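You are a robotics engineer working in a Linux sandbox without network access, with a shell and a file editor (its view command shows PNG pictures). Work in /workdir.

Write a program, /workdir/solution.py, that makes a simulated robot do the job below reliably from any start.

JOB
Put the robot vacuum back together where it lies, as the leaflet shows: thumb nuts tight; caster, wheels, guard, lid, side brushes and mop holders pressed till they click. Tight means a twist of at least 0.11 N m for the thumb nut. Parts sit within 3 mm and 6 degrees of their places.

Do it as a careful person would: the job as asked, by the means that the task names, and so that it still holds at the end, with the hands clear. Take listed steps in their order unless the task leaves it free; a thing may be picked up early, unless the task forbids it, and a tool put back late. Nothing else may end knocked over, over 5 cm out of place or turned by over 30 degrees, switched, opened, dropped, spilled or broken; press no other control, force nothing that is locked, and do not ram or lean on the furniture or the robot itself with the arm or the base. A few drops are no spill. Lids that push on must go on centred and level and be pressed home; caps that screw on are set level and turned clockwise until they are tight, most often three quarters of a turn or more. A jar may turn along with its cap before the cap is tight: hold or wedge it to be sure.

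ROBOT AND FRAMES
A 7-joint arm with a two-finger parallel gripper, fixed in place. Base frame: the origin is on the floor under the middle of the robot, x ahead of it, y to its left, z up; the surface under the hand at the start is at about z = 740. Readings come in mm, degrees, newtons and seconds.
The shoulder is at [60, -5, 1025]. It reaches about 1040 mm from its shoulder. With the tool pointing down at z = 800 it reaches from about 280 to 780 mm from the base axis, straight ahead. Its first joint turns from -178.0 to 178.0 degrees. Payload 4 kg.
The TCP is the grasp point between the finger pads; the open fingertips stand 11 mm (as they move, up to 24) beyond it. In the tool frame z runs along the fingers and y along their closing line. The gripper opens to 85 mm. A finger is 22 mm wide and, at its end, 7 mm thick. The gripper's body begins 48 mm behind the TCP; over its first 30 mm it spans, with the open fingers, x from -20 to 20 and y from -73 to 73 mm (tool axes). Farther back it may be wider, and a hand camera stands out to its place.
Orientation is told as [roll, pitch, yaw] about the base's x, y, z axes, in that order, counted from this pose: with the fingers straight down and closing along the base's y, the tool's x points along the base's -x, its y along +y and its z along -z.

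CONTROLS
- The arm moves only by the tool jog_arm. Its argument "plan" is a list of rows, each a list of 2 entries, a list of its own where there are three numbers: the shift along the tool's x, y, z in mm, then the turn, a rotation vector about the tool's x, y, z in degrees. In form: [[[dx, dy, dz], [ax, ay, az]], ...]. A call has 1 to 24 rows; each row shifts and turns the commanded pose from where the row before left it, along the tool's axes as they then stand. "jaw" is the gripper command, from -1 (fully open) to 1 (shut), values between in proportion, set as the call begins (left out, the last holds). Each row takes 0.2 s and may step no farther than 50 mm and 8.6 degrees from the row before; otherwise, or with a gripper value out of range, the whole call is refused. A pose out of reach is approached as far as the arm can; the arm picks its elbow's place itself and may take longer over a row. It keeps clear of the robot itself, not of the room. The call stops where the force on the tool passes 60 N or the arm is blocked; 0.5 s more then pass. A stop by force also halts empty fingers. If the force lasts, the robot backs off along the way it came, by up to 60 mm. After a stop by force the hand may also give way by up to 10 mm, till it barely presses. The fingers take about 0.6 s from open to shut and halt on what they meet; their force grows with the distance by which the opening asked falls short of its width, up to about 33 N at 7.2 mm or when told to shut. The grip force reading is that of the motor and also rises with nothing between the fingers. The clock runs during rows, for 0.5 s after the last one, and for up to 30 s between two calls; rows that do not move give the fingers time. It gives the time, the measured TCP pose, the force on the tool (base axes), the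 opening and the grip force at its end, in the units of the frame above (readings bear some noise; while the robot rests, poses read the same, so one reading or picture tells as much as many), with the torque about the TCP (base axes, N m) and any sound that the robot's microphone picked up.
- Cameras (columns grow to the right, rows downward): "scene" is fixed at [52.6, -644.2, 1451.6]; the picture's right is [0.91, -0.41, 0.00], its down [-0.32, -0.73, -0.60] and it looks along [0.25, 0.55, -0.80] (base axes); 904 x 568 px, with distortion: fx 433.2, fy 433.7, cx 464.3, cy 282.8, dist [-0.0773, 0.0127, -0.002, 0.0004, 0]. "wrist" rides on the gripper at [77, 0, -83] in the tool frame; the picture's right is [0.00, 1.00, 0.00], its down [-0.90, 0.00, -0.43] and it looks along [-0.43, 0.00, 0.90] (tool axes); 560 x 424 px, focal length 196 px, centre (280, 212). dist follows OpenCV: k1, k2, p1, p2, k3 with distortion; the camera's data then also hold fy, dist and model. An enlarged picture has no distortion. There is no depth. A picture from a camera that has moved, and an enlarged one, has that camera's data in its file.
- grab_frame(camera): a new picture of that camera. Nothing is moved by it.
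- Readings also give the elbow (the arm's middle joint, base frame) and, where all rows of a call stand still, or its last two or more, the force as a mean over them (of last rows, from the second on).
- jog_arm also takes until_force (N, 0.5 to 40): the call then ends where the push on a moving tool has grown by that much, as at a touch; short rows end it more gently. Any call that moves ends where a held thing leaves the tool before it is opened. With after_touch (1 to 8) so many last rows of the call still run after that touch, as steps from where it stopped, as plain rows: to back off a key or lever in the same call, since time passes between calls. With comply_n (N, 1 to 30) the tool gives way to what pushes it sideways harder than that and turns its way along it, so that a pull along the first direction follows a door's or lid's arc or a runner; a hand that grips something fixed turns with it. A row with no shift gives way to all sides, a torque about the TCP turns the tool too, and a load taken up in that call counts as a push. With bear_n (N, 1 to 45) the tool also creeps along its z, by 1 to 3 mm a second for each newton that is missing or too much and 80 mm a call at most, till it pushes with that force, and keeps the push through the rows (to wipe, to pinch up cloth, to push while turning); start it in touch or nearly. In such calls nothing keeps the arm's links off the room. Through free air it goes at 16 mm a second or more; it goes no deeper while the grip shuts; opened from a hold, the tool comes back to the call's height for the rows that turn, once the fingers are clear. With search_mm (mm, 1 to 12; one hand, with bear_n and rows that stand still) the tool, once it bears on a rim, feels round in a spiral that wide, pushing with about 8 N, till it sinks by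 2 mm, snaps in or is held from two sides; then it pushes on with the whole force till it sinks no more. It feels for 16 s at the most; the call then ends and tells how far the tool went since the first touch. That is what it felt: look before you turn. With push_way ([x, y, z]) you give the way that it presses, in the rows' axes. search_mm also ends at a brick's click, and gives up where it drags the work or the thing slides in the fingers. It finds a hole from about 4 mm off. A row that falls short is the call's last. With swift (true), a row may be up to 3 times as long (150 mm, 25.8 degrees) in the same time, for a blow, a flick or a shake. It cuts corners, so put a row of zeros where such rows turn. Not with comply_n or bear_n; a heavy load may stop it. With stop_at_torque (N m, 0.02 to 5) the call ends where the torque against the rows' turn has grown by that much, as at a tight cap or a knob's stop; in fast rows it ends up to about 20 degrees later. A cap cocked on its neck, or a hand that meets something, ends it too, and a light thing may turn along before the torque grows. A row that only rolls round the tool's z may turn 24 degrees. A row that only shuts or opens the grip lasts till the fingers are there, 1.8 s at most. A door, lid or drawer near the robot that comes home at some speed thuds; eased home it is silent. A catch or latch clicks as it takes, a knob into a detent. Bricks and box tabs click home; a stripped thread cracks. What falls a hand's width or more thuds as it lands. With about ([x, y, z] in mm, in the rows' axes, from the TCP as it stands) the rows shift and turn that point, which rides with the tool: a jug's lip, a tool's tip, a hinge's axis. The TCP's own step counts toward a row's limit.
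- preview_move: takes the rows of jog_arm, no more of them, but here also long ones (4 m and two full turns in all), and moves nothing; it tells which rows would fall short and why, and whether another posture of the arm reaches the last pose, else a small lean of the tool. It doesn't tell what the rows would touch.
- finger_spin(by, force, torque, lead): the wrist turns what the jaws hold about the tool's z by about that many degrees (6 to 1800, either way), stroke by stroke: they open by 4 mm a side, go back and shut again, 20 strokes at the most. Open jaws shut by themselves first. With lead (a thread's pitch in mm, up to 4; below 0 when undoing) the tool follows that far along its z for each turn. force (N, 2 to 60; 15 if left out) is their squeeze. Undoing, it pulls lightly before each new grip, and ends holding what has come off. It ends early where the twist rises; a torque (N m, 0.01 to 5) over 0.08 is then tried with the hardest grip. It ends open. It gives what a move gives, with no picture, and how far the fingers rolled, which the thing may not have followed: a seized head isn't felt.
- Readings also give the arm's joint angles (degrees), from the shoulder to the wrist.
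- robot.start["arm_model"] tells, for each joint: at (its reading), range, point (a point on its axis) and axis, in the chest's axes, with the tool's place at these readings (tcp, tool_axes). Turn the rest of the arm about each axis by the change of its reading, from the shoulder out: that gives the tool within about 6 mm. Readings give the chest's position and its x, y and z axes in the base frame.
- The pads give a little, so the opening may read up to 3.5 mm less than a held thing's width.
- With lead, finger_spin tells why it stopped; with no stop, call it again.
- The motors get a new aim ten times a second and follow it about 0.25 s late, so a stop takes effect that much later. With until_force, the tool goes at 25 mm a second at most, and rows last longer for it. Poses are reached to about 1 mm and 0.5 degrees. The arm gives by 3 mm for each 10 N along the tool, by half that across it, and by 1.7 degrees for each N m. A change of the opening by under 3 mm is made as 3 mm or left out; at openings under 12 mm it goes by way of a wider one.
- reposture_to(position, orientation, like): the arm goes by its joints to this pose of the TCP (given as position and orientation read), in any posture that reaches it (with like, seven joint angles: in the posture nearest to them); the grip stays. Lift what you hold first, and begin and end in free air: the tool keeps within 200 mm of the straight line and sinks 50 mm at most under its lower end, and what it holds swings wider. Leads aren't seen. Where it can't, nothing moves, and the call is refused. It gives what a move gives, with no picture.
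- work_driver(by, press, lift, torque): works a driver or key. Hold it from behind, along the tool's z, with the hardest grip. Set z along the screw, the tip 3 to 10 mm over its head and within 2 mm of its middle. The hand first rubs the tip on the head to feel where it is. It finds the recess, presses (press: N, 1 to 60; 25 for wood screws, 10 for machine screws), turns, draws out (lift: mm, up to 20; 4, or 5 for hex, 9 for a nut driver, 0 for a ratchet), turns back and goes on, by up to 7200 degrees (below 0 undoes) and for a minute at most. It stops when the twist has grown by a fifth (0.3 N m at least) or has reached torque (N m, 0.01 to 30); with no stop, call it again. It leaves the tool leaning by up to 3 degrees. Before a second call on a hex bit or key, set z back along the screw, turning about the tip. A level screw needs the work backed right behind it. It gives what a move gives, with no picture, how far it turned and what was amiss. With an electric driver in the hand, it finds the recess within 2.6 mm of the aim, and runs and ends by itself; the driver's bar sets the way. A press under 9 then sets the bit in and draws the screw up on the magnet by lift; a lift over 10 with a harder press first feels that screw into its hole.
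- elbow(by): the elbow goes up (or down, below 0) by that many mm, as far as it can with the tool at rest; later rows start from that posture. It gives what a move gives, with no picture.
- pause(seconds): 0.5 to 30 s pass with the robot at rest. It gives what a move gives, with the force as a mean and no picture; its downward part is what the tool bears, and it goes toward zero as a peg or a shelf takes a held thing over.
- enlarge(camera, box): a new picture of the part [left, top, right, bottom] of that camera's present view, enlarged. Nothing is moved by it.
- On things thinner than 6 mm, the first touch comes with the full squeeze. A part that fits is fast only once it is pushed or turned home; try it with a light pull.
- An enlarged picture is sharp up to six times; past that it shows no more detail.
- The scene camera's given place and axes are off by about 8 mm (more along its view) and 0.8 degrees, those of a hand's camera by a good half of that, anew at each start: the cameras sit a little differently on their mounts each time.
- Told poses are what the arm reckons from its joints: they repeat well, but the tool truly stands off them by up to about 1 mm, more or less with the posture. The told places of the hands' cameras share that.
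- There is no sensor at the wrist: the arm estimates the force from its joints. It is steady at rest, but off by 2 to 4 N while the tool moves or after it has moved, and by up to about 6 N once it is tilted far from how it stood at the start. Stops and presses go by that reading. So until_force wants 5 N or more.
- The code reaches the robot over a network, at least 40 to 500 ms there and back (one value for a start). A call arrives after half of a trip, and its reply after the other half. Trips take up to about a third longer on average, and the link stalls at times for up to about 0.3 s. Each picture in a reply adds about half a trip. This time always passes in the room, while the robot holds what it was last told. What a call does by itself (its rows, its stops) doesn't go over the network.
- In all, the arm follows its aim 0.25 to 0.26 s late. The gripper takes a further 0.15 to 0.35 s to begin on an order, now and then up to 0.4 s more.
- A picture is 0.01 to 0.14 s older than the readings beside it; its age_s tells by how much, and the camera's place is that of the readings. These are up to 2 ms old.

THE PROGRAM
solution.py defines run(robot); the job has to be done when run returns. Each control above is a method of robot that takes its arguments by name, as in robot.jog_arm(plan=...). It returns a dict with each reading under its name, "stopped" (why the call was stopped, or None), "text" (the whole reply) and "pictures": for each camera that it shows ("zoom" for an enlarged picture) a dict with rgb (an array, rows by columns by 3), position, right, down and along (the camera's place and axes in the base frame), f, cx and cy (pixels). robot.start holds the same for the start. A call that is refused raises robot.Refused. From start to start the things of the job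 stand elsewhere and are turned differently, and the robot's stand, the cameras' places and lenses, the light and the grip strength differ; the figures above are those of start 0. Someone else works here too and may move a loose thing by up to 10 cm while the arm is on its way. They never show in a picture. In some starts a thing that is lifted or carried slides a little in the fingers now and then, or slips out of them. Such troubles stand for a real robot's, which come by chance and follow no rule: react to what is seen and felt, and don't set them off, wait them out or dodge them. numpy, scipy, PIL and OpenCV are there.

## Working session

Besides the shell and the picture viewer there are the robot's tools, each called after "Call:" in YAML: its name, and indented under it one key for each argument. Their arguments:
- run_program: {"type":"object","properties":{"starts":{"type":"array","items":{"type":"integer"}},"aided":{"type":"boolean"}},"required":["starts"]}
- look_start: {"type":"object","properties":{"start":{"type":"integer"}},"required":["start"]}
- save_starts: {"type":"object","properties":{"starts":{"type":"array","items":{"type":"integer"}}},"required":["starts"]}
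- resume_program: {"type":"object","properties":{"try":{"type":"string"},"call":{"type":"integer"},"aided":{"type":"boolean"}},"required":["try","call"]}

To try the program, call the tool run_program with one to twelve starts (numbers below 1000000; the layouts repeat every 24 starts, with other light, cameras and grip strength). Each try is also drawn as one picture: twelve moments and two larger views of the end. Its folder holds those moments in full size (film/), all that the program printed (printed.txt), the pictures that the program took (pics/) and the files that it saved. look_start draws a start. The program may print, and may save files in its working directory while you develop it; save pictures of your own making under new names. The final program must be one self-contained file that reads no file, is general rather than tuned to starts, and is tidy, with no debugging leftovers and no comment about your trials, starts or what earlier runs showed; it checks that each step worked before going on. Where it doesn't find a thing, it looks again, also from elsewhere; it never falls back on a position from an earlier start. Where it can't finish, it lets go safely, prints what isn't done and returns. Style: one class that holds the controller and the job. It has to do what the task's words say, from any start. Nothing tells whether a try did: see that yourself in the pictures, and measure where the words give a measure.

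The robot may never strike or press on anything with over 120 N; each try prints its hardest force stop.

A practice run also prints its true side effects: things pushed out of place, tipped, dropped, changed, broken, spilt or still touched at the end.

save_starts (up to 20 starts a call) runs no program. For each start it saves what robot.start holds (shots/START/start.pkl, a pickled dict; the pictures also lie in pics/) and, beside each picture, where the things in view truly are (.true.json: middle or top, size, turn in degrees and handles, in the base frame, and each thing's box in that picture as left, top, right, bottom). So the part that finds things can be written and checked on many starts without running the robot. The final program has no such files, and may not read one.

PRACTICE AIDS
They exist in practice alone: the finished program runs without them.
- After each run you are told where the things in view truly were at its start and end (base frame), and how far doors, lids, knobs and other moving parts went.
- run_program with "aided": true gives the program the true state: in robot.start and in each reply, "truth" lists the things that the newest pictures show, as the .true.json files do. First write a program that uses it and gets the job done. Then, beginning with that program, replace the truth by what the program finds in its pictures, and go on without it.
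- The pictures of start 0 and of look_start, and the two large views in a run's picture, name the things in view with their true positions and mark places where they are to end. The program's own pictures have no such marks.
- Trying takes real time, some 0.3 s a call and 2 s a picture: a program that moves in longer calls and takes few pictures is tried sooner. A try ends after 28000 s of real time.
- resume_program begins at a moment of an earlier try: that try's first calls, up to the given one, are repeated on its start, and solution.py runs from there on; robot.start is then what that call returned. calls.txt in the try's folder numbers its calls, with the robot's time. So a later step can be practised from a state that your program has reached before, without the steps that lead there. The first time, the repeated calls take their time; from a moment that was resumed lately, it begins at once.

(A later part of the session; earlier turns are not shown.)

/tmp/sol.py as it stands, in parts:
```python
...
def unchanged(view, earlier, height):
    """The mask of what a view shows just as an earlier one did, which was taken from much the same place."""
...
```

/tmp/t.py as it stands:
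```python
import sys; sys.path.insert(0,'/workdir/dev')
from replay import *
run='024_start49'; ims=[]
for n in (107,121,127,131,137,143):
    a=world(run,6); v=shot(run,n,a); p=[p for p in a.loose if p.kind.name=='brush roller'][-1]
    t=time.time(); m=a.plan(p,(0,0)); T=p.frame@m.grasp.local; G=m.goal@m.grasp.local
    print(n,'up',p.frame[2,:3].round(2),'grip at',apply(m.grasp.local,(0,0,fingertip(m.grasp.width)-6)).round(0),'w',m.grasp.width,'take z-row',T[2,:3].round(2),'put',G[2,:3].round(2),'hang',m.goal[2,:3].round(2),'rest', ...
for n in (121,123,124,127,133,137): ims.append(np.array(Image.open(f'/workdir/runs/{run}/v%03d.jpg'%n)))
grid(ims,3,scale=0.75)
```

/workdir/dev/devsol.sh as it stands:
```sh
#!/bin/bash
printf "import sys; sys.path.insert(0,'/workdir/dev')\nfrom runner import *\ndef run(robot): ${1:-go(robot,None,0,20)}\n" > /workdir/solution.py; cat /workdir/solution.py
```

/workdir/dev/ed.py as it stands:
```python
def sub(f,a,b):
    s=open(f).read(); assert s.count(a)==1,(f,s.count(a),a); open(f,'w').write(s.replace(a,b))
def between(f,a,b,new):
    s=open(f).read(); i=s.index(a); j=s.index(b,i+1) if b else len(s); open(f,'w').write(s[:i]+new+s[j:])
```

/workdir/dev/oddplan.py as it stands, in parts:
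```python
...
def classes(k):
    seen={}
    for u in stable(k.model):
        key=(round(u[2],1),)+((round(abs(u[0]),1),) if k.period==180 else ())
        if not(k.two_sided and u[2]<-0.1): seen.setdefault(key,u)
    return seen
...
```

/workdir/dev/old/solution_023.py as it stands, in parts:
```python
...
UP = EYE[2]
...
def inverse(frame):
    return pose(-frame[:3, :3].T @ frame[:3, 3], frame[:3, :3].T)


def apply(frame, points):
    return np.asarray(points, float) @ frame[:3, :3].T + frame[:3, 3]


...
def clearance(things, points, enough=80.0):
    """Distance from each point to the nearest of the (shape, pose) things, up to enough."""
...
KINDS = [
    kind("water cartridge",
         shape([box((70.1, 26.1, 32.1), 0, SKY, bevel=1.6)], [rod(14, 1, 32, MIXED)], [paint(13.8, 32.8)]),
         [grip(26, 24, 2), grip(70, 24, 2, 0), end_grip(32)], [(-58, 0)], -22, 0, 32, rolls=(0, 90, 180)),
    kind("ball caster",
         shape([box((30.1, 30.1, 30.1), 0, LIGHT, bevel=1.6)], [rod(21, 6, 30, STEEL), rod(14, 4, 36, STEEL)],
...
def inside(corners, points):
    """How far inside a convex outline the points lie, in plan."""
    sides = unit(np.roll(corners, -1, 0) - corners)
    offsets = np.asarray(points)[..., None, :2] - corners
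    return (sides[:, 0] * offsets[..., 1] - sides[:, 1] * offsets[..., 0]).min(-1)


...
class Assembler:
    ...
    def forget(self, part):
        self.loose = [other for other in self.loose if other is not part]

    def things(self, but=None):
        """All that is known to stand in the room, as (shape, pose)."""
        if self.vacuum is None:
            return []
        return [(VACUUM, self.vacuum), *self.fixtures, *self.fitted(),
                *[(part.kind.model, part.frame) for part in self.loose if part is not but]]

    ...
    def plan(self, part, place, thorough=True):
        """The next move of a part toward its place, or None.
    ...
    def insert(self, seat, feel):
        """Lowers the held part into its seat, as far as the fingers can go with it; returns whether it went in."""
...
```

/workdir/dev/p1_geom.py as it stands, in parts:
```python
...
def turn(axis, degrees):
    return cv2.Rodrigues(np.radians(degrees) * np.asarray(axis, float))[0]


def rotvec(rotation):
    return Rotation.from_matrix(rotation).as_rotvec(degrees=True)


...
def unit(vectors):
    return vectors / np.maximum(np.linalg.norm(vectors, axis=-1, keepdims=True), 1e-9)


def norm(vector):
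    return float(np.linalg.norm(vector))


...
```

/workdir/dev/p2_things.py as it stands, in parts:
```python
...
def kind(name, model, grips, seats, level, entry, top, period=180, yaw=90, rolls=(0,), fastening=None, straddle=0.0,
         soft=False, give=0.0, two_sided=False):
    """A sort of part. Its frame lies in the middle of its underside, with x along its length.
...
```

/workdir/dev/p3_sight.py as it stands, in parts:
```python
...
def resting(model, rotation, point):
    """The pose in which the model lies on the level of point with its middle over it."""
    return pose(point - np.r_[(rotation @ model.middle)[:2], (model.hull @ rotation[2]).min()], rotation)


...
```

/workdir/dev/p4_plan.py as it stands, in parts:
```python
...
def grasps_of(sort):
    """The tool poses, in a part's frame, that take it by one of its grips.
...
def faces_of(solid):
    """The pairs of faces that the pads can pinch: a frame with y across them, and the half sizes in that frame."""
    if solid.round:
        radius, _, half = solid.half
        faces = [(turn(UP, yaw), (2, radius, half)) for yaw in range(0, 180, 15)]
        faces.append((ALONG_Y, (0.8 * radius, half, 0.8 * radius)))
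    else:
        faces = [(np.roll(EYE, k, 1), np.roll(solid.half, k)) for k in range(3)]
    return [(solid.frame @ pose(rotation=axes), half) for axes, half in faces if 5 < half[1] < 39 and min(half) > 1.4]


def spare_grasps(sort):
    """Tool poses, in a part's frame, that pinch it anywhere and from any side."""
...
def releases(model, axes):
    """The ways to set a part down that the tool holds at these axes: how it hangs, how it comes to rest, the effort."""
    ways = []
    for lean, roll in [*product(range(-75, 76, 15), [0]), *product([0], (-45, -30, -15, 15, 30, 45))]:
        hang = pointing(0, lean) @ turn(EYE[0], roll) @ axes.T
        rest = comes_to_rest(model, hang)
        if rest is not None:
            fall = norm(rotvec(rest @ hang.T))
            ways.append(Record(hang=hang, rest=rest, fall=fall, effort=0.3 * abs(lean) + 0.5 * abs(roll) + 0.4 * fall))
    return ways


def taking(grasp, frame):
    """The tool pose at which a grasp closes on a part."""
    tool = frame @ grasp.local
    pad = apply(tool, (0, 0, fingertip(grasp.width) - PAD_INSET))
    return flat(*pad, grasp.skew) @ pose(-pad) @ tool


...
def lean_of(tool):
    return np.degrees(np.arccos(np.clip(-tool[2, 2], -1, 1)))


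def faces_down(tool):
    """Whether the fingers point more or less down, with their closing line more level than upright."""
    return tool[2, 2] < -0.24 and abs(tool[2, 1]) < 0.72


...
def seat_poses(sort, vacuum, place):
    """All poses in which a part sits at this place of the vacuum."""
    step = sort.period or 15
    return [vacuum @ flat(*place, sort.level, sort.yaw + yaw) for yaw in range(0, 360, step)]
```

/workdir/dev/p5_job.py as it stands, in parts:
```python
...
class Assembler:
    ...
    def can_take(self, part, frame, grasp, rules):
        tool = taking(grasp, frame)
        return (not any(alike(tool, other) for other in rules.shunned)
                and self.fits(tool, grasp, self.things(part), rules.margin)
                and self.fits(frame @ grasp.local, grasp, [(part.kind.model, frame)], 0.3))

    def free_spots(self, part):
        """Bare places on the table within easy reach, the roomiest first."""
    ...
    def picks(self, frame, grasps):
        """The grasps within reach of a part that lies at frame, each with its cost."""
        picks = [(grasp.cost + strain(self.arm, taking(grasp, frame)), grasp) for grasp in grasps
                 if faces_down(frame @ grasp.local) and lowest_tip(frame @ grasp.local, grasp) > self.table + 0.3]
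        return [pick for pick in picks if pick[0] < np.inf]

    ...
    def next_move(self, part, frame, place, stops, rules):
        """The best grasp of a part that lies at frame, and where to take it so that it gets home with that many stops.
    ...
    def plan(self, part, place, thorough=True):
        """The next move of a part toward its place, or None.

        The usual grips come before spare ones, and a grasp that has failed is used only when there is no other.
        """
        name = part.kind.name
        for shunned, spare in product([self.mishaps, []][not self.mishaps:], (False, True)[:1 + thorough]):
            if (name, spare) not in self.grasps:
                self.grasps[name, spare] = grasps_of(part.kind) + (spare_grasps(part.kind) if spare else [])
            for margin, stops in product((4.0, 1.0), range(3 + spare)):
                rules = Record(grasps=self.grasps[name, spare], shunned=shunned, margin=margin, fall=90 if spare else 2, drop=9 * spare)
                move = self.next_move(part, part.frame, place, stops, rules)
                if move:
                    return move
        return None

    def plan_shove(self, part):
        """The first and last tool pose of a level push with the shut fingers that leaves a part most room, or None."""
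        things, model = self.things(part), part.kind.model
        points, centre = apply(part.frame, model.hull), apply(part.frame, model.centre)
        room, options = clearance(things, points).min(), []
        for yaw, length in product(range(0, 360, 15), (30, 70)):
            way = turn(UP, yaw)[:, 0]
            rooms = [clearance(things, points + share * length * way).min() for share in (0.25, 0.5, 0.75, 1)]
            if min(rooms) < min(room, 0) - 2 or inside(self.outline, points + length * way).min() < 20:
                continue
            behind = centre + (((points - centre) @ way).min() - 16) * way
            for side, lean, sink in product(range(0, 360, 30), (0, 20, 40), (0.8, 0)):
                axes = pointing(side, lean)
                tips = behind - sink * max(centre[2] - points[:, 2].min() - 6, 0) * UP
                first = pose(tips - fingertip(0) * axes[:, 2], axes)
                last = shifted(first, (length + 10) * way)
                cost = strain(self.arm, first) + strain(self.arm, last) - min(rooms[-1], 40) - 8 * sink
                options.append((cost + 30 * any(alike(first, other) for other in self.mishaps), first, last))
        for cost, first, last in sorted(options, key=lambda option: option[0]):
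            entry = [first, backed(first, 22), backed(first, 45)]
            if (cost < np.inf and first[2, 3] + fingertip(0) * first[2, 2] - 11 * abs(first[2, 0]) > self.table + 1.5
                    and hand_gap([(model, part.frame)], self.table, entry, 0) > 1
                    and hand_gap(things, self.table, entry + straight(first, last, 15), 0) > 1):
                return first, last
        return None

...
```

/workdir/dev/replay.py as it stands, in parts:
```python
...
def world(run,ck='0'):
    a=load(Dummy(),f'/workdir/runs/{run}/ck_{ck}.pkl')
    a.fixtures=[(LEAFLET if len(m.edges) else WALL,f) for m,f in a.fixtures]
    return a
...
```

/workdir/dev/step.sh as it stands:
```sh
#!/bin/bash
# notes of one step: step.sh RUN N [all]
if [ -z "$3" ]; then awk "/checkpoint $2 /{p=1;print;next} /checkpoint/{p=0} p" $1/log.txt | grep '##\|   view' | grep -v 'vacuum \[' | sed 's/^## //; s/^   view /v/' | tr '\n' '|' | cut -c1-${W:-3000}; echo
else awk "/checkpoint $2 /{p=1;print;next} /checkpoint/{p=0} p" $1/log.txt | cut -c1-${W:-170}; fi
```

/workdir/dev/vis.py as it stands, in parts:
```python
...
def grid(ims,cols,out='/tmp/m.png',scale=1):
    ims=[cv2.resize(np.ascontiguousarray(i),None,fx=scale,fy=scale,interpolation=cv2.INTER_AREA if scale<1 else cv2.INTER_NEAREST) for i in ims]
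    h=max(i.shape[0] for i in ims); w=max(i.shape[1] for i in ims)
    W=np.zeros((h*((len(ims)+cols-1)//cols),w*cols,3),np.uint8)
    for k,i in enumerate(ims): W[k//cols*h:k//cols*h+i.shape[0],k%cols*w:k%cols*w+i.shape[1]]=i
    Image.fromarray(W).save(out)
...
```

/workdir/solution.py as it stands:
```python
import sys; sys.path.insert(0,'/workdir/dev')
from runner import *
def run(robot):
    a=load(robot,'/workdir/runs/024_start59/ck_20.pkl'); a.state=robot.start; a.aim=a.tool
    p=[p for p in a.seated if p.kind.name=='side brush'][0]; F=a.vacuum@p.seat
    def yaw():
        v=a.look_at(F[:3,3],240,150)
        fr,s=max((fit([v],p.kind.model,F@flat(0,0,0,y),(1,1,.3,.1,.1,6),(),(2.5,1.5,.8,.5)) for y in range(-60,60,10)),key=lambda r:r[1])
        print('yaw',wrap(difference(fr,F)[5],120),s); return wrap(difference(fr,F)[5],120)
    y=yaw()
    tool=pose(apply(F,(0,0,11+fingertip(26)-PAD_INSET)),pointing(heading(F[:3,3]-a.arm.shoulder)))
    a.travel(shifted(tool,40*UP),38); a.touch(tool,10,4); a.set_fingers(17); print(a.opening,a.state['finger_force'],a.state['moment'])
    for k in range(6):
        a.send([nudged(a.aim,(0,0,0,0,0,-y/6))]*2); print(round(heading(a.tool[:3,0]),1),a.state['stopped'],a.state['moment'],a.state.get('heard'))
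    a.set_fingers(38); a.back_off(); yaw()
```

View /tmp/m.png

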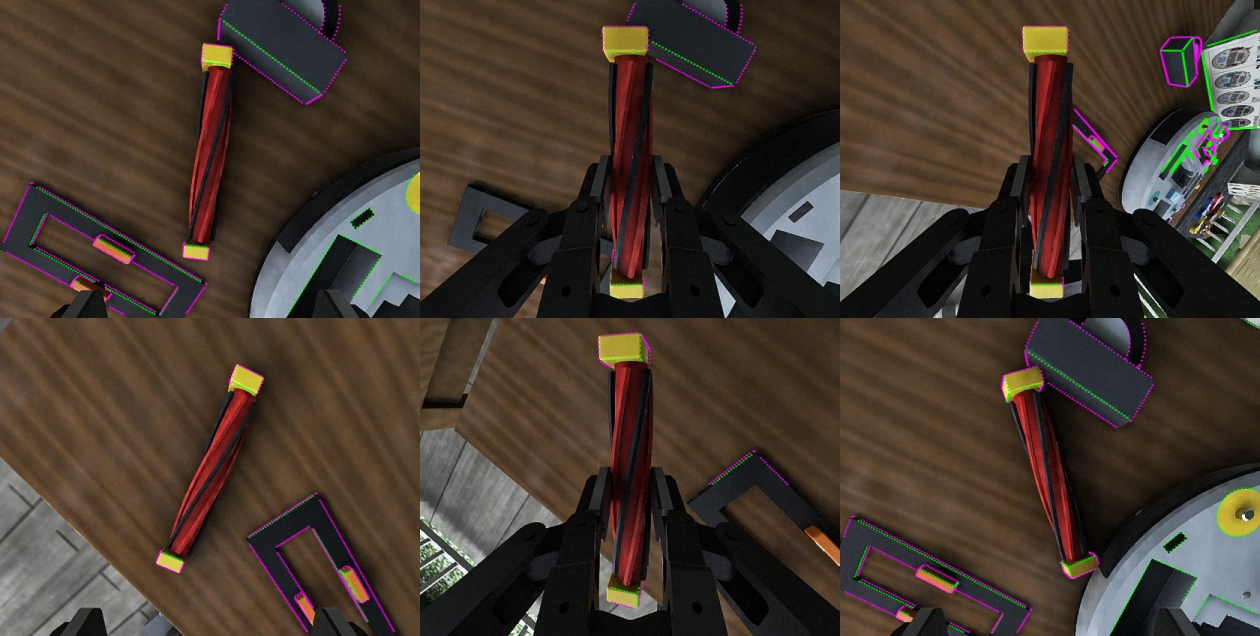

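```bash
cd /workdir/dev; python - <<'E'
from ed import *
between('p4_plan.py','def comes_to_rest(','def releases(','''def topples(points, up, goal):
    """Whether a body's centre sinks all the way as its upward direction turns from a little beyond up to goal."""
    angles = np.linspace(np.arccos(np.clip(up @ goal, -1, 1)) + 0.14, 0, 30)
    ups = np.outer(np.cos(angles), goal) + np.outer(np.sin(angles), unit(up - up @ goal * goal))
    return up @ goal > 0.9998 or (np.diff((ups @ points.T).min(1)) > 0).all()


def stands(points, rotation):
    """Whether a body at this rotation lifts its centre whichever way it is rocked."""
    rocked = unit(RING[::2] * (0.1, 0.1, 1)) @ rotation
    return ((rocked @ points.T).min(1) < (points @ rotation[2]).min() + 0.2).all()


def comes_to_rest(model, hang):
    """The rotation that a part takes when it is let go on a level surface: upright, on a side or unchanged. Else None.

    It may come down on an edge first, so it has to topple the same way from there.
    """
    points, up = model.hull - model.centre, hang[2]
    for goal in (UP, np.sign(up) * EYE[np.abs(up).argmax()]):
        starts = [up, *[unit(up * (1 - axis)) for axis in EYE if axis @ goal == 0]]
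        if up @ goal > 0.42 and all(topples(points, start, goal) for start in starts):
            rest = turn(unit(np.cross(hang @ goal, UP)), np.degrees(np.arccos(min(up @ goal, 1)))) @ hang
            if stands(points, rest):
                return rest
    return hang if stands(points, hang) else None


''')
E
cat oddplan.py; cd /tmp; python t.py
```

```text
from replay import *
from scipy.spatial import ConvexHull
def stable(model):
    H=ConvexHull(model.hull-model.centre); out=[]
    for eq in np.unique(H.equations.round(3),axis=0):
        p=-eq[3]*eq[:3]
        if (H.equations[:,:3]@p+H.equations[:,3]).max()<0.05:
            others=H.equations[H.equations[:,:3]@eq[:3]<0.9999]
            out.append(-unit(eq[:3]))
    keep=[]
    return out
def classes(k):
    seen={}
    for u in stable(k.model):
        key=(round(u[2],1),)+((round(abs(u[0]),1),) if k.period==180 else ())
        if not(k.two_sided and u[2]<-0.1): seen.setdefault(key,u)
    return seen
if __name__=='__main__':
  rng=np.random.default_rng(int(sys.argv[1])); near=int(sys.argv[2])
  for k in [KINDS[int(i)] for i in sys.argv[3].split(',')]:
    for key,u in classes(k).items():
        a=world('017_start37'); place=k.seats[0]
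        part=[p for p in a.loose if p.kind is k][0]
        for kk,pl in STEPS:
            if kk is k: break
            a.forget([p for p in a.loose if p.kind is kk][0]); a.seated.append(Record(kind=kk,seat=inverse(a.vacuum)@seat_poses(kk,a.vacuum,pl)[0]))
        R=Rotation.align_vectors([UP],[u])[0].as_matrix()
        while True:
            pt=a.vacuum[:3,3]*(1,1,0)+(0,0,a.table)+turn(UP,rng.uniform(0,360))[:,0]*rng.uniform(170,450)
            f=resting(k.model,turn(UP,rng.uniform(0,360))@R,pt); c=clearance(a.things(part),apply(f,np.vstack([k.model.hull,k.model.edges[:,:3]]))).min()
            if inside(a.outline,pt)>60 and ((0.5<c<5) if near else c>25): break
        part.frame=f; t=time.time(); seq=[]
        for n in range(5):
            m=a.plan(part,place)
            if not m: seq.append('FAIL'); break
            tool=taking(m.grasp,part.frame)
            seq.append('%d/%d/w%d'%(lean_of(tool),lean_of(m.goal@m.grasp.local),m.grasp.width)+('' if m.final else '>%.1f'%m.rest[2,2]+('(tip%d)'%norm(difference(m.goal,m.rest)[3:]) if norm(difference(m.goal,m.rest)[3:])>3 else '')))
            if m.final: break
            part.frame=m.rest
        print(k.name,[float(x) for x in key],f[:2,3].round(),' '.join(seq),'%.0fs'%(time.time()-t),flush=True)
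107 up [ 0.01  1.   -0.01] grip at [75. 20. 11.] w 22.3 take z-row [ 0.7   0.01 -0.71] put [-0.   -0.71 -0.71] hang [0.5  0.5  0.71] rest [-0.  0.  1.] 15s
121 up [-0.01  1.    0.03] grip at [ 0.  0. 14.] w 25.0 take z-row [-0.01 -0.23 -0.97] put [-0.    0.71 -0.71] hang [0.   0.5  0.87] rest [-0.  0.  1.] 1s
127 up [ 0.01 -1.    0.03] grip at [-0. -3. 16.] w 25.0 take z-row [-0.01 -0.48 -0.88] put [-0.    0.5  -0.87] hang [-0.   -0.5   0.87] rest [-0. -0.  1.] 1s
131 up [-0.    1.    0.05] grip at [ 0.  3. 16.] w 25.0 take z-row [-0.   -0.46 -0.89] put [ 0.    0.5  -0.87] hang [0.   0.5  0.87] rest [0. 0. 1.] 1s
137 up [-0.    0.26 -0.97] grip at [-0. -1. 19.] w 25.0 take z-row [ 0. -0. -1.] put [ 0.  0. -1.] hang [ 0.    0.26 -0.97] rest [ 0.    0.26 -0.97] 3s
143 up [-0.01  0.27 -0.96] grip at [-6.  3.  9.] w 25.0 take z-row [-0.67  0.25 -0.69] put [ 0.97 -0.   -0.26] hang [-0.87 -0.25  0.43] rest [-0. -0.  1.] 1s
```

```bash
cd /workdir/dev; python - <<'E'
from ed import *
sub('p4_plan.py','''        if rest is not None:
            fall''','''        if rest is not None and np.ptp([resting(model, rotation, 0 * UP)[2] @ np.r_[model.centre, 1] for rotation in (hang, rest)]) < 25:
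            fall''')
sub('p4_plan.py','''        if rest is not None and np.ptp([resting(model, rotation, 0 * UP)[2] @ np.r_[model.centre, 1] for rotation in (hang, rest)]) < 25:
''','''        if rest is not None and (points @ rest[2]).min() - (points @ hang[2]).min() < 25:
''')
sub('p4_plan.py','''    """The ways to set a part down that the tool holds at these axes: how it hangs, how it comes to rest, the effort."""
    ways = []
''','''    """The gentle ways to set down a part that the tool holds at these axes: how it hangs, how it comes to rest."""
    points, ways = model.hull - model.centre, []
''')
sub('p4_plan.py','rest = comes_to_rest(model, hang)','rest = comes_to_rest(points, hang)')
sub('p4_plan.py','def comes_to_rest(model, hang):','def comes_to_rest(points, hang):')
sub('p4_plan.py','    points, up = model.hull - model.centre, hang[2]\n','    up = hang[2]\n')
sub('p4_plan.py','"""The rotation that a part takes when it is let go on a level surface: upright, on a side or unchanged. Else None.','"""The rotation that a body takes when let go on a level surface: upright, on a side or unchanged. Else None.')
E
export OMP_NUM_THREADS=1; (timeout 560 python oddplan.py 1 0 0,1,2,3,4,5,6 > /tmp/o1.txt 2>&1 & timeout 560 python oddplan.py 1 0 7,8,9,10,11,12,13,14 > /tmp/o2.txt 2>&1; wait); cat /tmp/o1.txt /tmp/o2.txt | sed 's/\[ *[-0-9.]*\. *[-0-9.]*\.\] //'
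```

```text
water cartridge [-0.0, 1.0] 14/14/w32>0.0 45/45/w26>1.0 0/0/w70 1s
water cartridge [0.0, 0.0] 14/45/w70>1.0(tip30) 0/0/w26 3s
water cartridge [1.0, 0.0] 0/0/w70 0s
water cartridge [-1.0, 0.0] 14/59/w26>0.0(tip15) 59/29/w26>1.0 0/0/w70 4s
ball caster [-0.0] 0/0/w30>0.0 30/59/w30>1.0 0/0/w30 1s
ball caster [-0.8] 30/14/w30>-0.0(tip29) 0/0/w30>0.0 30/59/w30>1.0 0/0/w30 16s
ball caster [1.0] 14/14/w30 0s
ball caster [-1.0] 45/45/w30>0.0 30/59/w30>1.0 0/0/w30 1s
battery pack [-0.0, 1.0] 0/0/w38>0.0 30/59/w38>1.0 0/0/w38 1s
battery pack [0.0, 0.0] 14/14/w30>0.0 45/45/w76>1.0 0/0/w38 0s
battery pack [1.0, 0.0] 0/0/w76>1.0 0/0/w38 0s
battery pack [-1.0, 0.0] 14/45/w76>-0.0(tip30) 0/0/w76>0.0 30/59/w76>1.0 0/0/w38 5s
battery cover [-0.0, 1.0] FAIL 2s
battery cover [-0.0, 0.0] FAIL 1s
battery cover [-0.8, 0.0] FAIL 0s
battery cover [1.0, 0.0] 29/29/w40>1.0 0/0/w40 0s
battery cover [-1.0, 0.0] 0/0/w49>-1.0 0/0/w49>-1.0 0/0/w49>-1.0 0/0/w49>-1.0 0/0/w49>-1.0 18s
thumb nut [0.0] 14/29/w22>1.0(tip45) 0/0/w22 8s
thumb nut [1.0] 45/45/w22>1.0 0/0/w22 0s
brush roller [-0.0, 1.0] 45/45/w26>1.0 0/0/w26 0s
brush roller [0.0, 0.0] 15/0/w12>0.0(tip15) 21/44/w25>1.0(tip30) 0/0/w26 5s
brush roller [-1.0, 0.0] 29/29/w12>0.0(tip15) 21/44/w25>1.0(tip30) 0/0/w26 9s
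brush roller [1.0, 0.0] 0/0/w27>1.0 0/0/w26 1s
roller guard [-0.0, 1.0] 45/45/w58>1.0 0/0/w58 0s
roller guard [-0.0, 0.0] 45/45/w36>1.0 0/0/w58 0s
roller guard [1.0, 0.0] 0/0/w58 0s
roller guard [-1.0, 0.0] 0/0/w73>-1.0 0/0/w73>-1.0 0/0/w73>-1.0 0/0/w73>-1.0 0/0/w73>-1.0 18s
dust cassette [-0.0, 1.0] 45/45/w56>1.0 0/0/w56 0s
dust cassette [0.0, 0.0] 0/45/w40>1.0(tip45) 0/0/w56 2s
dust cassette [1.0, 0.0] 0/0/w56 0s
dust cassette [-1.0, 0.0] 14/0/w56>-1.0(tip14) 29/59/w56>-0.0 75/14/w56 5s
foam filter [-0.0, 1.0] 0/0/w42>0.0 30/59/w42>1.0 0/0/w42 1s
foam filter [0.0, 0.0] 45/45/w74>1.0 0/0/w42 0s
foam filter [1.0, 0.0] 0/0/w42 0s
pleated filter [-0.0, 1.0] 0/0/w42>0.0 30/59/w42>1.0 0/0/w42 1s
pleated filter [0.0, 0.0] 30/59/w74>1.0 0/0/w42 0s
pleated filter [1.0, 0.0] 0/0/w42 0s
pleated filter [-1.0, 0.0] 60/29/w74>-0.0 30/59/w74>1.0 0/0/w42 4s
cassette lid [-0.0, 1.0] 45/45/w12>1.0 0/0/w40 0s
cassette lid [-0.0, 0.0] 14/14/w40>0.0 45/45/w40>1.0 0/0/w40 0s
cassette lid [-0.9, 0.0] 16/45/w74>-0.0 30/59/w40>1.0 0/0/w12 7s
cassette lid [1.0, 0.0] 0/0/w12 0s
cassette lid [-1.0, 0.0] 14/75/w55>-0.0 45/45/w12>1.0 0/0/w40 6s
side brush [1.0] 0/0/w26 1s
side brush [-1.0] 45/75/w26>1.0(tip60) 0/0/w26 4s
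drive wheel [-0.0, 1.0] 0/0/w62>0.0 74/14/w20 1s
drive wheel [-0.7, 0.7] 30/59/w36>1.0(tip44) 0/0/w20 6s
drive wheel [-1.0, 0.3] 74/45/w36>1.0(tip44) 0/0/w20 1s
drive wheel [-0.0, 0.0] 14/75/w60>1.0 0/0/w20 0s
drive wheel [1.0, 0.0] 0/0/w20 0s
mop holder [1.0] 0/0/w24 1s
mop holder [-1.0] 0/0/w72>-1.0 0/0/w72>-1.0 0/0/w72>-1.0 0/0/w72>-1.0 0/0/w72>-1.0 92s
mop pad [-0.0] 14/0/w58>0.0 33/60/w58>1.0 0/0/w58 2s
mop pad [1.0] 0/0/w58 0s
```

```bash
cd /workdir/dev; cat > /tmp/cmp.py <<'E'
import sys; sys.path.insert(0,'/workdir/dev')
from oddplan import *
import p4_plan, importlib.util
spec=importlib.util.spec_from_file_location('old','/workdir/dev/old/solution_023.py'); old=importlib.util.module_from_spec(spec); spec.loader.exec_module(old)
mode=sys.argv[1]
if mode=='old': p4_plan.releases=old.releases
for k,u in ((KINDS[3],(0,0,-1)),(KINDS[3],None),(KINDS[6],(0,0,-1)),(KINDS[13],(0,0,-1))):
  u=classes(k)[(-0.8,0.0)] if u is None else u
  for seed in (1,2):
    rng=np.random.default_rng(seed)
    a=world('017_start37'); place=k.seats[0]
    part=[p for p in a.loose if p.kind is k][0]
    for kk,pl in STEPS:
        if kk is k: break
        a.forget([p for p in a.loose if p.kind is kk][0]); a.seated.append(Record(kind=kk,seat=inverse(a.vacuum)@seat_poses(kk,a.vacuum,pl)[0]))
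    R=Rotation.align_vectors([UP],[u])[0].as_matrix()
    while True:
        pt=a.vacuum[:3,3]*(1,1,0)+(0,0,a.table)+turn(UP,rng.uniform(0,360))[:,0]*rng.uniform(170,450)
        f=resting(k.model,turn(UP,rng.uniform(0,360))@R,pt); c=clearance(a.things(part),apply(f,np.vstack([k.model.hull,k.model.edges[:,:3]]))).min()
        if inside(a.outline,pt)>60 and c>25: break
    part.frame=f; t=time.time(); seq=[]
    for n in range(4):
        m=a.plan(part,place)
        if not m: seq.append('FAIL'); break
        tool=taking(m.grasp,part.frame)
        seq.append('%d/%d/w%d'%(lean_of(tool),lean_of(m.goal@m.grasp.local),m.grasp.width)+('' if m.final else ' hang%s>%.1f'%(m.goal[2,:3].round(2),m.rest[2,2])+'(drop %d)'%(apply(m.goal,k.model.centre)-apply(m.rest,k.model.centre))[2]))
        if m.final or n and m.rest[2,2]<-0.9: break
        part.frame=m.rest
    print(mode,k.name,f[2,2].round(1),' '.join(seq),'%.0fs'%(time.time()-t),flush=True)
E
export OMP_NUM_THREADS=1; (timeout 560 python /tmp/cmp.py old > /tmp/o1.txt 2>&1 & timeout 560 python /tmp/cmp.py new > /tmp/o2.txt 2>&1; wait); cat /tmp/o1.txt /tmp/o2.txt
```

```text
old battery cover -1.0 0/0/w49 hang[ 0.  0. -1.]>-1.0(drop 0) 45/75/w49 hang[ 0.87 -0.    0.5 ]>1.0(drop 61) 0/0/w40 2s
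old battery cover -1.0 59/59/w49 hang[-0.87  0.    0.5 ]>1.0(drop 52) 0/0/w40 0s
old battery cover -0.8 FAIL 0s
old battery cover -0.8 FAIL 0s
old roller guard -1.0 0/0/w73 hang[ 0.  0. -1.]>-1.0(drop 0) 45/75/w73 hang[0.87 0.   0.5 ]>1.0(drop 79) 0/0/w58 3s
old roller guard -1.0 45/75/w73 hang[0.87 0.   0.5 ]>1.0(drop 79) 0/0/w58 0s
old mop holder -1.0 45/75/w72 hang[0.87 0.   0.5 ]>1.0(drop 36) 0/0/w24 10s
old mop holder -1.0 45/75/w72 hang[0.75 0.43 0.5 ]>1.0(drop 36) 0/0/w24 1s
new battery cover -1.0 0/0/w49 hang[ 0.  0. -1.]>-1.0(drop 0) 0/0/w49 hang[ 0.  0. -1.]>-1.0(drop 0) 8s
new battery cover -1.0 0/0/w49 hang[ 0.  0. -1.]>-1.0(drop 0) 0/0/w49 hang[ 0.  0. -1.]>-1.0(drop 0) 8s
new battery cover -0.8 FAIL 0s
new battery cover -0.8 FAIL 0s
new roller guard -1.0 0/0/w73 hang[ 0.  0. -1.]>-1.0(drop 0) 0/0/w73 hang[ 0.  0. -1.]>-1.0(drop 0) 8s
new roller guard -1.0 0/0/w73 hang[ 0.  0. -1.]>-1.0(drop 0) 0/0/w73 hang[ 0.  0. -1.]>-1.0(drop 0) 7s
new mop holder -1.0 0/0/w72 hang[ 0.  0. -1.]>-1.0(drop 0) 0/0/w72 hang[ 0.  0. -1.]>-1.0(drop 0) 40s
new mop holder -1.0 0/0/w72 hang[ 0.  0. -1.]>-1.0(drop 0) 0/0/w72 hang[ 0.  0. -1.]>-1.0(drop 0) 34s
```

```bash
cd /workdir/dev; python - <<'E'
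from ed import *
f='p4_plan.py'
between(f,'''        if rest is not None and (points''','''    return ways''','''        if rest is not None:
            fall = (points @ rest[2]).min() - (points @ hang[2]).min()
            effort = 0.3 * abs(lean) + 0.5 * abs(roll) + 0.4 * norm(rotvec(rest @ hang.T))
            ways.append(Record(hang=hang, rest=rest, fall=fall, effort=effort))
''')
sub(f,'"""The gentle ways to set down a part that the tool holds at these axes: how it hangs, how it comes to rest."""','"""The ways to set down a part that the tool holds at these axes: how it hangs, rests, and falls between."""')
sub(f,"if 5 < half[1] < 39 and min(half) > 1.4]","if half[1] < 39 and min(half) > 1.45]")
sub(f,'''    """Whether the fingers point more or less down, with their closing line more level than upright."""
    return tool[2, 2] < -0.24 and abs(tool[2, 1]) < 0.72''','''    """Whether the fingers point more or less down, with their closing line well short of upright."""
    return tool[2, 2] < -0.24 and abs(tool[2, 1]) < 0.83''')
f='p5_job.py'
between(f,'''        The usual grips come before spare ones''','''    def plan_shove''','''        The usual grips come before spare ones, gentle ways before those that let the part topple from high up,
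        and a grasp that has failed is used only when there is no other.
        """
        name, tiers = part.kind.name, [(False, 0.3, 3), (True, 25, 3), (True, 100, 4)]
        for shunned, (spare, fall, moves) in product([self.mishaps, []][not self.mishaps:], tiers[:3 if thorough else 1]):
            if (name, spare) not in self.grasps:
                self.grasps[name, spare] = grasps_of(part.kind) + (spare_grasps(part.kind) if spare else [])
            for margin, stops in product((4.0, 1.0), range(moves)):
                rules = Record(grasps=self.grasps[name, spare], shunned=shunned, margin=margin, fall=fall, drop=9 * spare)
                move = self.next_move(part, part.frame, place, stops, rules)
                if move:
                    return move
        return None

''')
E
export OMP_NUM_THREADS=1; (timeout 560 python /tmp/cmp.py new > /tmp/o1.txt 2>&1 & timeout 560 python oddplan.py 2 1 3,4,5,10,11,12 > /tmp/o2.txt 2>&1; wait); cat /tmp/o1.txt /tmp/o2.txt | sed 's/\[ *[-0-9.]*\. *[-0-9.]*\.\] //'
```

```text
new battery cover -1.0 0/0/w49 hang[ 0.  0. -1.]>-1.0(drop 0) 45/75/w49 hang[ 0.87 -0.    0.5 ]>1.0(drop 61) 0/0/w40 15s
new battery cover -1.0 59/59/w49 hang[-0.87  0.    0.5 ]>1.0(drop 52) 0/0/w40 7s
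new battery cover -0.8 FAIL 0s
new battery cover -0.8 FAIL 1s
new roller guard -1.0 0/0/w73 hang[ 0.  0. -1.]>-1.0(drop 0) 45/75/w73 hang[0.87 0.   0.5 ]>1.0(drop 79) 0/0/w58 20s
new roller guard -1.0 45/75/w73 hang[0.87 0.   0.5 ]>1.0(drop 79) 0/0/w58 9s
new mop holder -1.0 45/75/w72 hang[0.87 0.   0.5 ]>1.0(drop 36) 0/0/w24 43s
new mop holder -1.0 45/75/w72 hang[0.75 0.43 0.5 ]>1.0(drop 36) 0/0/w24 34s
battery cover [-0.0, 1.0] 14/45/w49>1.0(tip59) 0/0/w40 8s
battery cover [-0.0, 0.0] 14/14/w40>0.0 45/45/w40>1.0 0/0/w40 1s
battery cover [-0.8, 0.0] FAIL 1s
battery cover [1.0, 0.0] 0/0/w40 0s
battery cover [-1.0, 0.0] 45/75/w49>1.0(tip60) 0/0/w40 6s
thumb nut [0.0] FAIL 10s
thumb nut [1.0] 59/59/w22>1.0 0/0/w22 1s
brush roller [-0.0, 1.0] 30/30/w26>0.0 59/29/w26>1.0 0/0/w26 1s
brush roller [0.0, 0.0] 21/44/w25>1.0(tip30) 0/0/w26 4s
brush roller [-1.0, 0.0] 0/0/w12>-1.0 59/59/w25>1.0(tip61) 0/0/w26 33s
brush roller [1.0, 0.0] 0/0/w25>1.0 0/0/w26 1s
cassette lid [-0.0, 1.0] 45/45/w12>1.0 0/0/w40 0s
cassette lid [-0.0, 0.0] 75/0/w3>0.0(tip14) 75/14/w12 4s
cassette lid [-0.9, 0.0] 28/0/w74>-1.0 45/75/w55>1.0(tip59) 0/0/w40 26s
cassette lid [1.0, 0.0] 0/0/w40 0s
cassette lid [-1.0, 0.0] 14/0/w55>-1.0(tip14) 45/75/w55>1.0(tip59) 0/0/w40 27s
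side brush [1.0] 14/14/w26 2s
side brush [-1.0] 14/0/w26>-1.0(tip14) 45/75/w26>1.0(tip59) 0/0/w26 5s
drive wheel [-0.0, 1.0] 45/45/w20>1.0 0/0/w20 0s
drive wheel [-0.7, 0.7] 45/45/w36>1.0(tip45) 0/0/w20 6s
drive wheel [-1.0, 0.3] FAIL 6s
drive wheel [-0.0, 0.0] 0/0/w62>0.0 59/29/w60>1.0 0/0/w20 0s
drive wheel [1.0, 0.0] 59/59/w60>1.0 0/0/w20 0s
```

```bash
cd /workdir/dev; cat > /tmp/c2.py <<'E'
import sys; sys.path.insert(0,'/workdir/dev')
from oddplan import *
k=KINDS[3]; u=classes(k)[(-0.8,0.0)]; print(u)
a=world('017_start37'); place=k.seats[0]; part=[p for p in a.loose if p.kind is k][0]
R=Rotation.align_vectors([UP],[u])[0].as_matrix(); spot=a.free_spots(part)[0]; print(spot)
G=spare_grasps(k)
for yaw in range(0,360,45):
    part.frame=resting(k.model,turn(UP,yaw)@R,spot); m=a.plan(part,place)
    P=a.picks(part.frame,G); rules=Record(shunned=[],margin=1)
    print(yaw,len(P),sum(a.can_take(part,part.frame,g,rules) for _,g in P),m and (m.grasp.width,(part.frame@m.grasp.local)[2,:3].round(2),m.goal[2,:3].round(2),m.rest[2,2]), bool(a.plan_shove(part)))
E
python /tmp/c2.py
```

```text
[ 0.    0.54 -0.84]
[579.9  340.1  739.61]
0 76 0 None True
45 88 0 None True
90 54 0 None True
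135 25 0 None True
180 70 0 None True
225 92 0 None True
270 60 0 None True
315 16 0 None True
```

```bash
cd /workdir/dev; sed -i 's/abs(tool\[2, 1\]) < 0.83/abs(tool[2, 1]) < 0.87/' p4_plan.py; python /tmp/c2.py
```

```text
[ 0.    0.54 -0.84]
[579.9  340.1  739.61]
0 200 40 (np.float64(3.3), array([-0.  , -0.84, -0.54]), array([0.  , 0.87, 0.5 ]), np.float64(1.0)) True
45 216 0 None True
90 86 0 None True
135 25 0 None True
180 158 12 (np.float64(3.3), array([ 0.27,  0.84, -0.46]), array([0.26, 0.97, 0.  ]), np.float64(-6.29742922619701e-33)) True
225 220 48 (np.float64(3.3), array([-0.  ,  0.84, -0.54]), array([0.  , 0.87, 0.5 ]), np.float64(1.0)) True
270 160 22 (np.float64(3.3), array([-0.14,  0.84, -0.52]), array([-0.26,  0.97,  0.  ]), np.float64(0.0)) True
315 147 0 None True
```

```bash
cd /workdir; dev/step.sh runs/024_start51 1 all | grep -A12 "tilt 60" | cut -c1-150; python - <<'E'
import sys; sys.path.insert(0,'dev')
from vis import *
grid([np.array(Image.open('/workdir/runs/024_start51/v%03d.jpg'%n)) for n in (38,39,42)],3,scale=0.7)
E
```

```text
## move ball caster final False tilt 60 skew 0
   t312 [560.80 128.80 897.20] lean 21 F [0.50 0.40 1.00] w 85.10 0.10 j3 -1 j7 46 err 0.5  
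   t314 [572.70 143.20 869.70] lean 30 F [1.20 0.70 1.10] w 85.10 0.00 j3 -4 j7 73 err 0.6  
   t314 [572.10 143.90 837.00] lean 30 F [2.60 1.20 1.50] w 85.10 0.00 j3 -2 j7 69 err 0.6  
   view 39
## approach [0.52 -0.22 0.02 0.00 -0.00 -0.27] 0.94
   t316 [580.60 137.10 790.20] lean 30 F [1.60 1.10 1.40] w 41.90 0.10 j3 2 j7 63 err 0.6  
   t318 [590.40 127.90 767.60] lean 30 F [1.20 2.60 1.00] w 41.90 0.10 j3 2 j7 62 err 1.0  
   t320 [590.20 127.90 767.60] lean 30 F [1.60 2.70 0.70] w 21.10 0.00 j3 3 j7 62 err 1.1  
## gripped ball caster 30 21.10 0.00 [0.67 0.47 -0.39]
   t322 [590.20 127.90 767.60] lean 30 F [1.60 2.70 0.60] w 41.90 0.10 j3 3 j7 62 err 1.1  
## TROUBLE ball caster the fingers did not close on it
   t323 [577.10 139.80 813.00] lean 30 F [1.50 0.90 -0.80] w 41.90 0.00 j3 -1 j7 66 err 0.9  
--
## move ball caster final False tilt 60 skew 0
   t460 [420.80 258.20 877.30] lean 15 F [1.50 -0.40 1.20] w 85.10 0.00 j3 -6 j7 80 err 0.6  
   t462 [404.40 298.90 869.70] lean 30 F [3.10 2.70 1.90] w 85.10 0.00 j3 17 j7 81 err 0.3  
   t463 [403.70 298.90 837.20] lean 30 F [1.10 3.50 0.20] w 85.10 0.10 j3 22 j7 74 err 0.7  
   view 49
## approach [-0.50 0.09 0.02 -0.00 0.00 0.09] 0.92
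   t465 [413.50 298.90 790.50] lean 30 F [0.60 2.30 2.10] w 41.60 0.10 j3 34 j7 65 err 0.5  
   t467 [426.40 299.90 768.10] lean 29 F [1.20 3.10 2.00] w 41.60 0.10 j3 36 j7 65 err 0.7  
   t469 [426.40 299.90 768.10] lean 29 F [1.30 3.20 2.00] w 30.10 34.60 j3 36 j7 65 err 0.7  
## gripped ball caster 30 30.10 34.60 [0.34 -0.49 -0.04]
   t470 [426.00 298.90 813.20] lean 30 F [2.40 5.60 -1.90] w 30.10 34.40 j3 24 j7 70 err 0.6  
## hold [0.18 -0.02 -0.05 -0.00 -0.06 0.01] 0.98
   view 50
```

View /tmp/m.png

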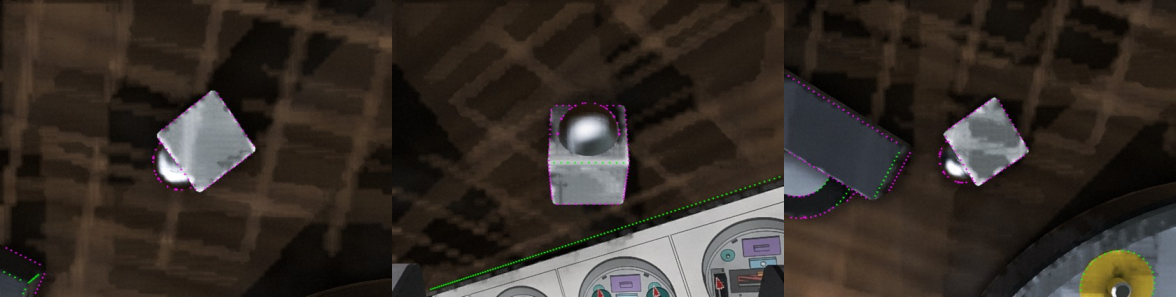

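```bash
cd /workdir; dev/devsol.sh "go(robot,None,0,20,0.45)"
```

```text
import sys; sys.path.insert(0,'/workdir/dev')
from runner import *
def run(robot): go(robot,None,0,20,0.45)
```

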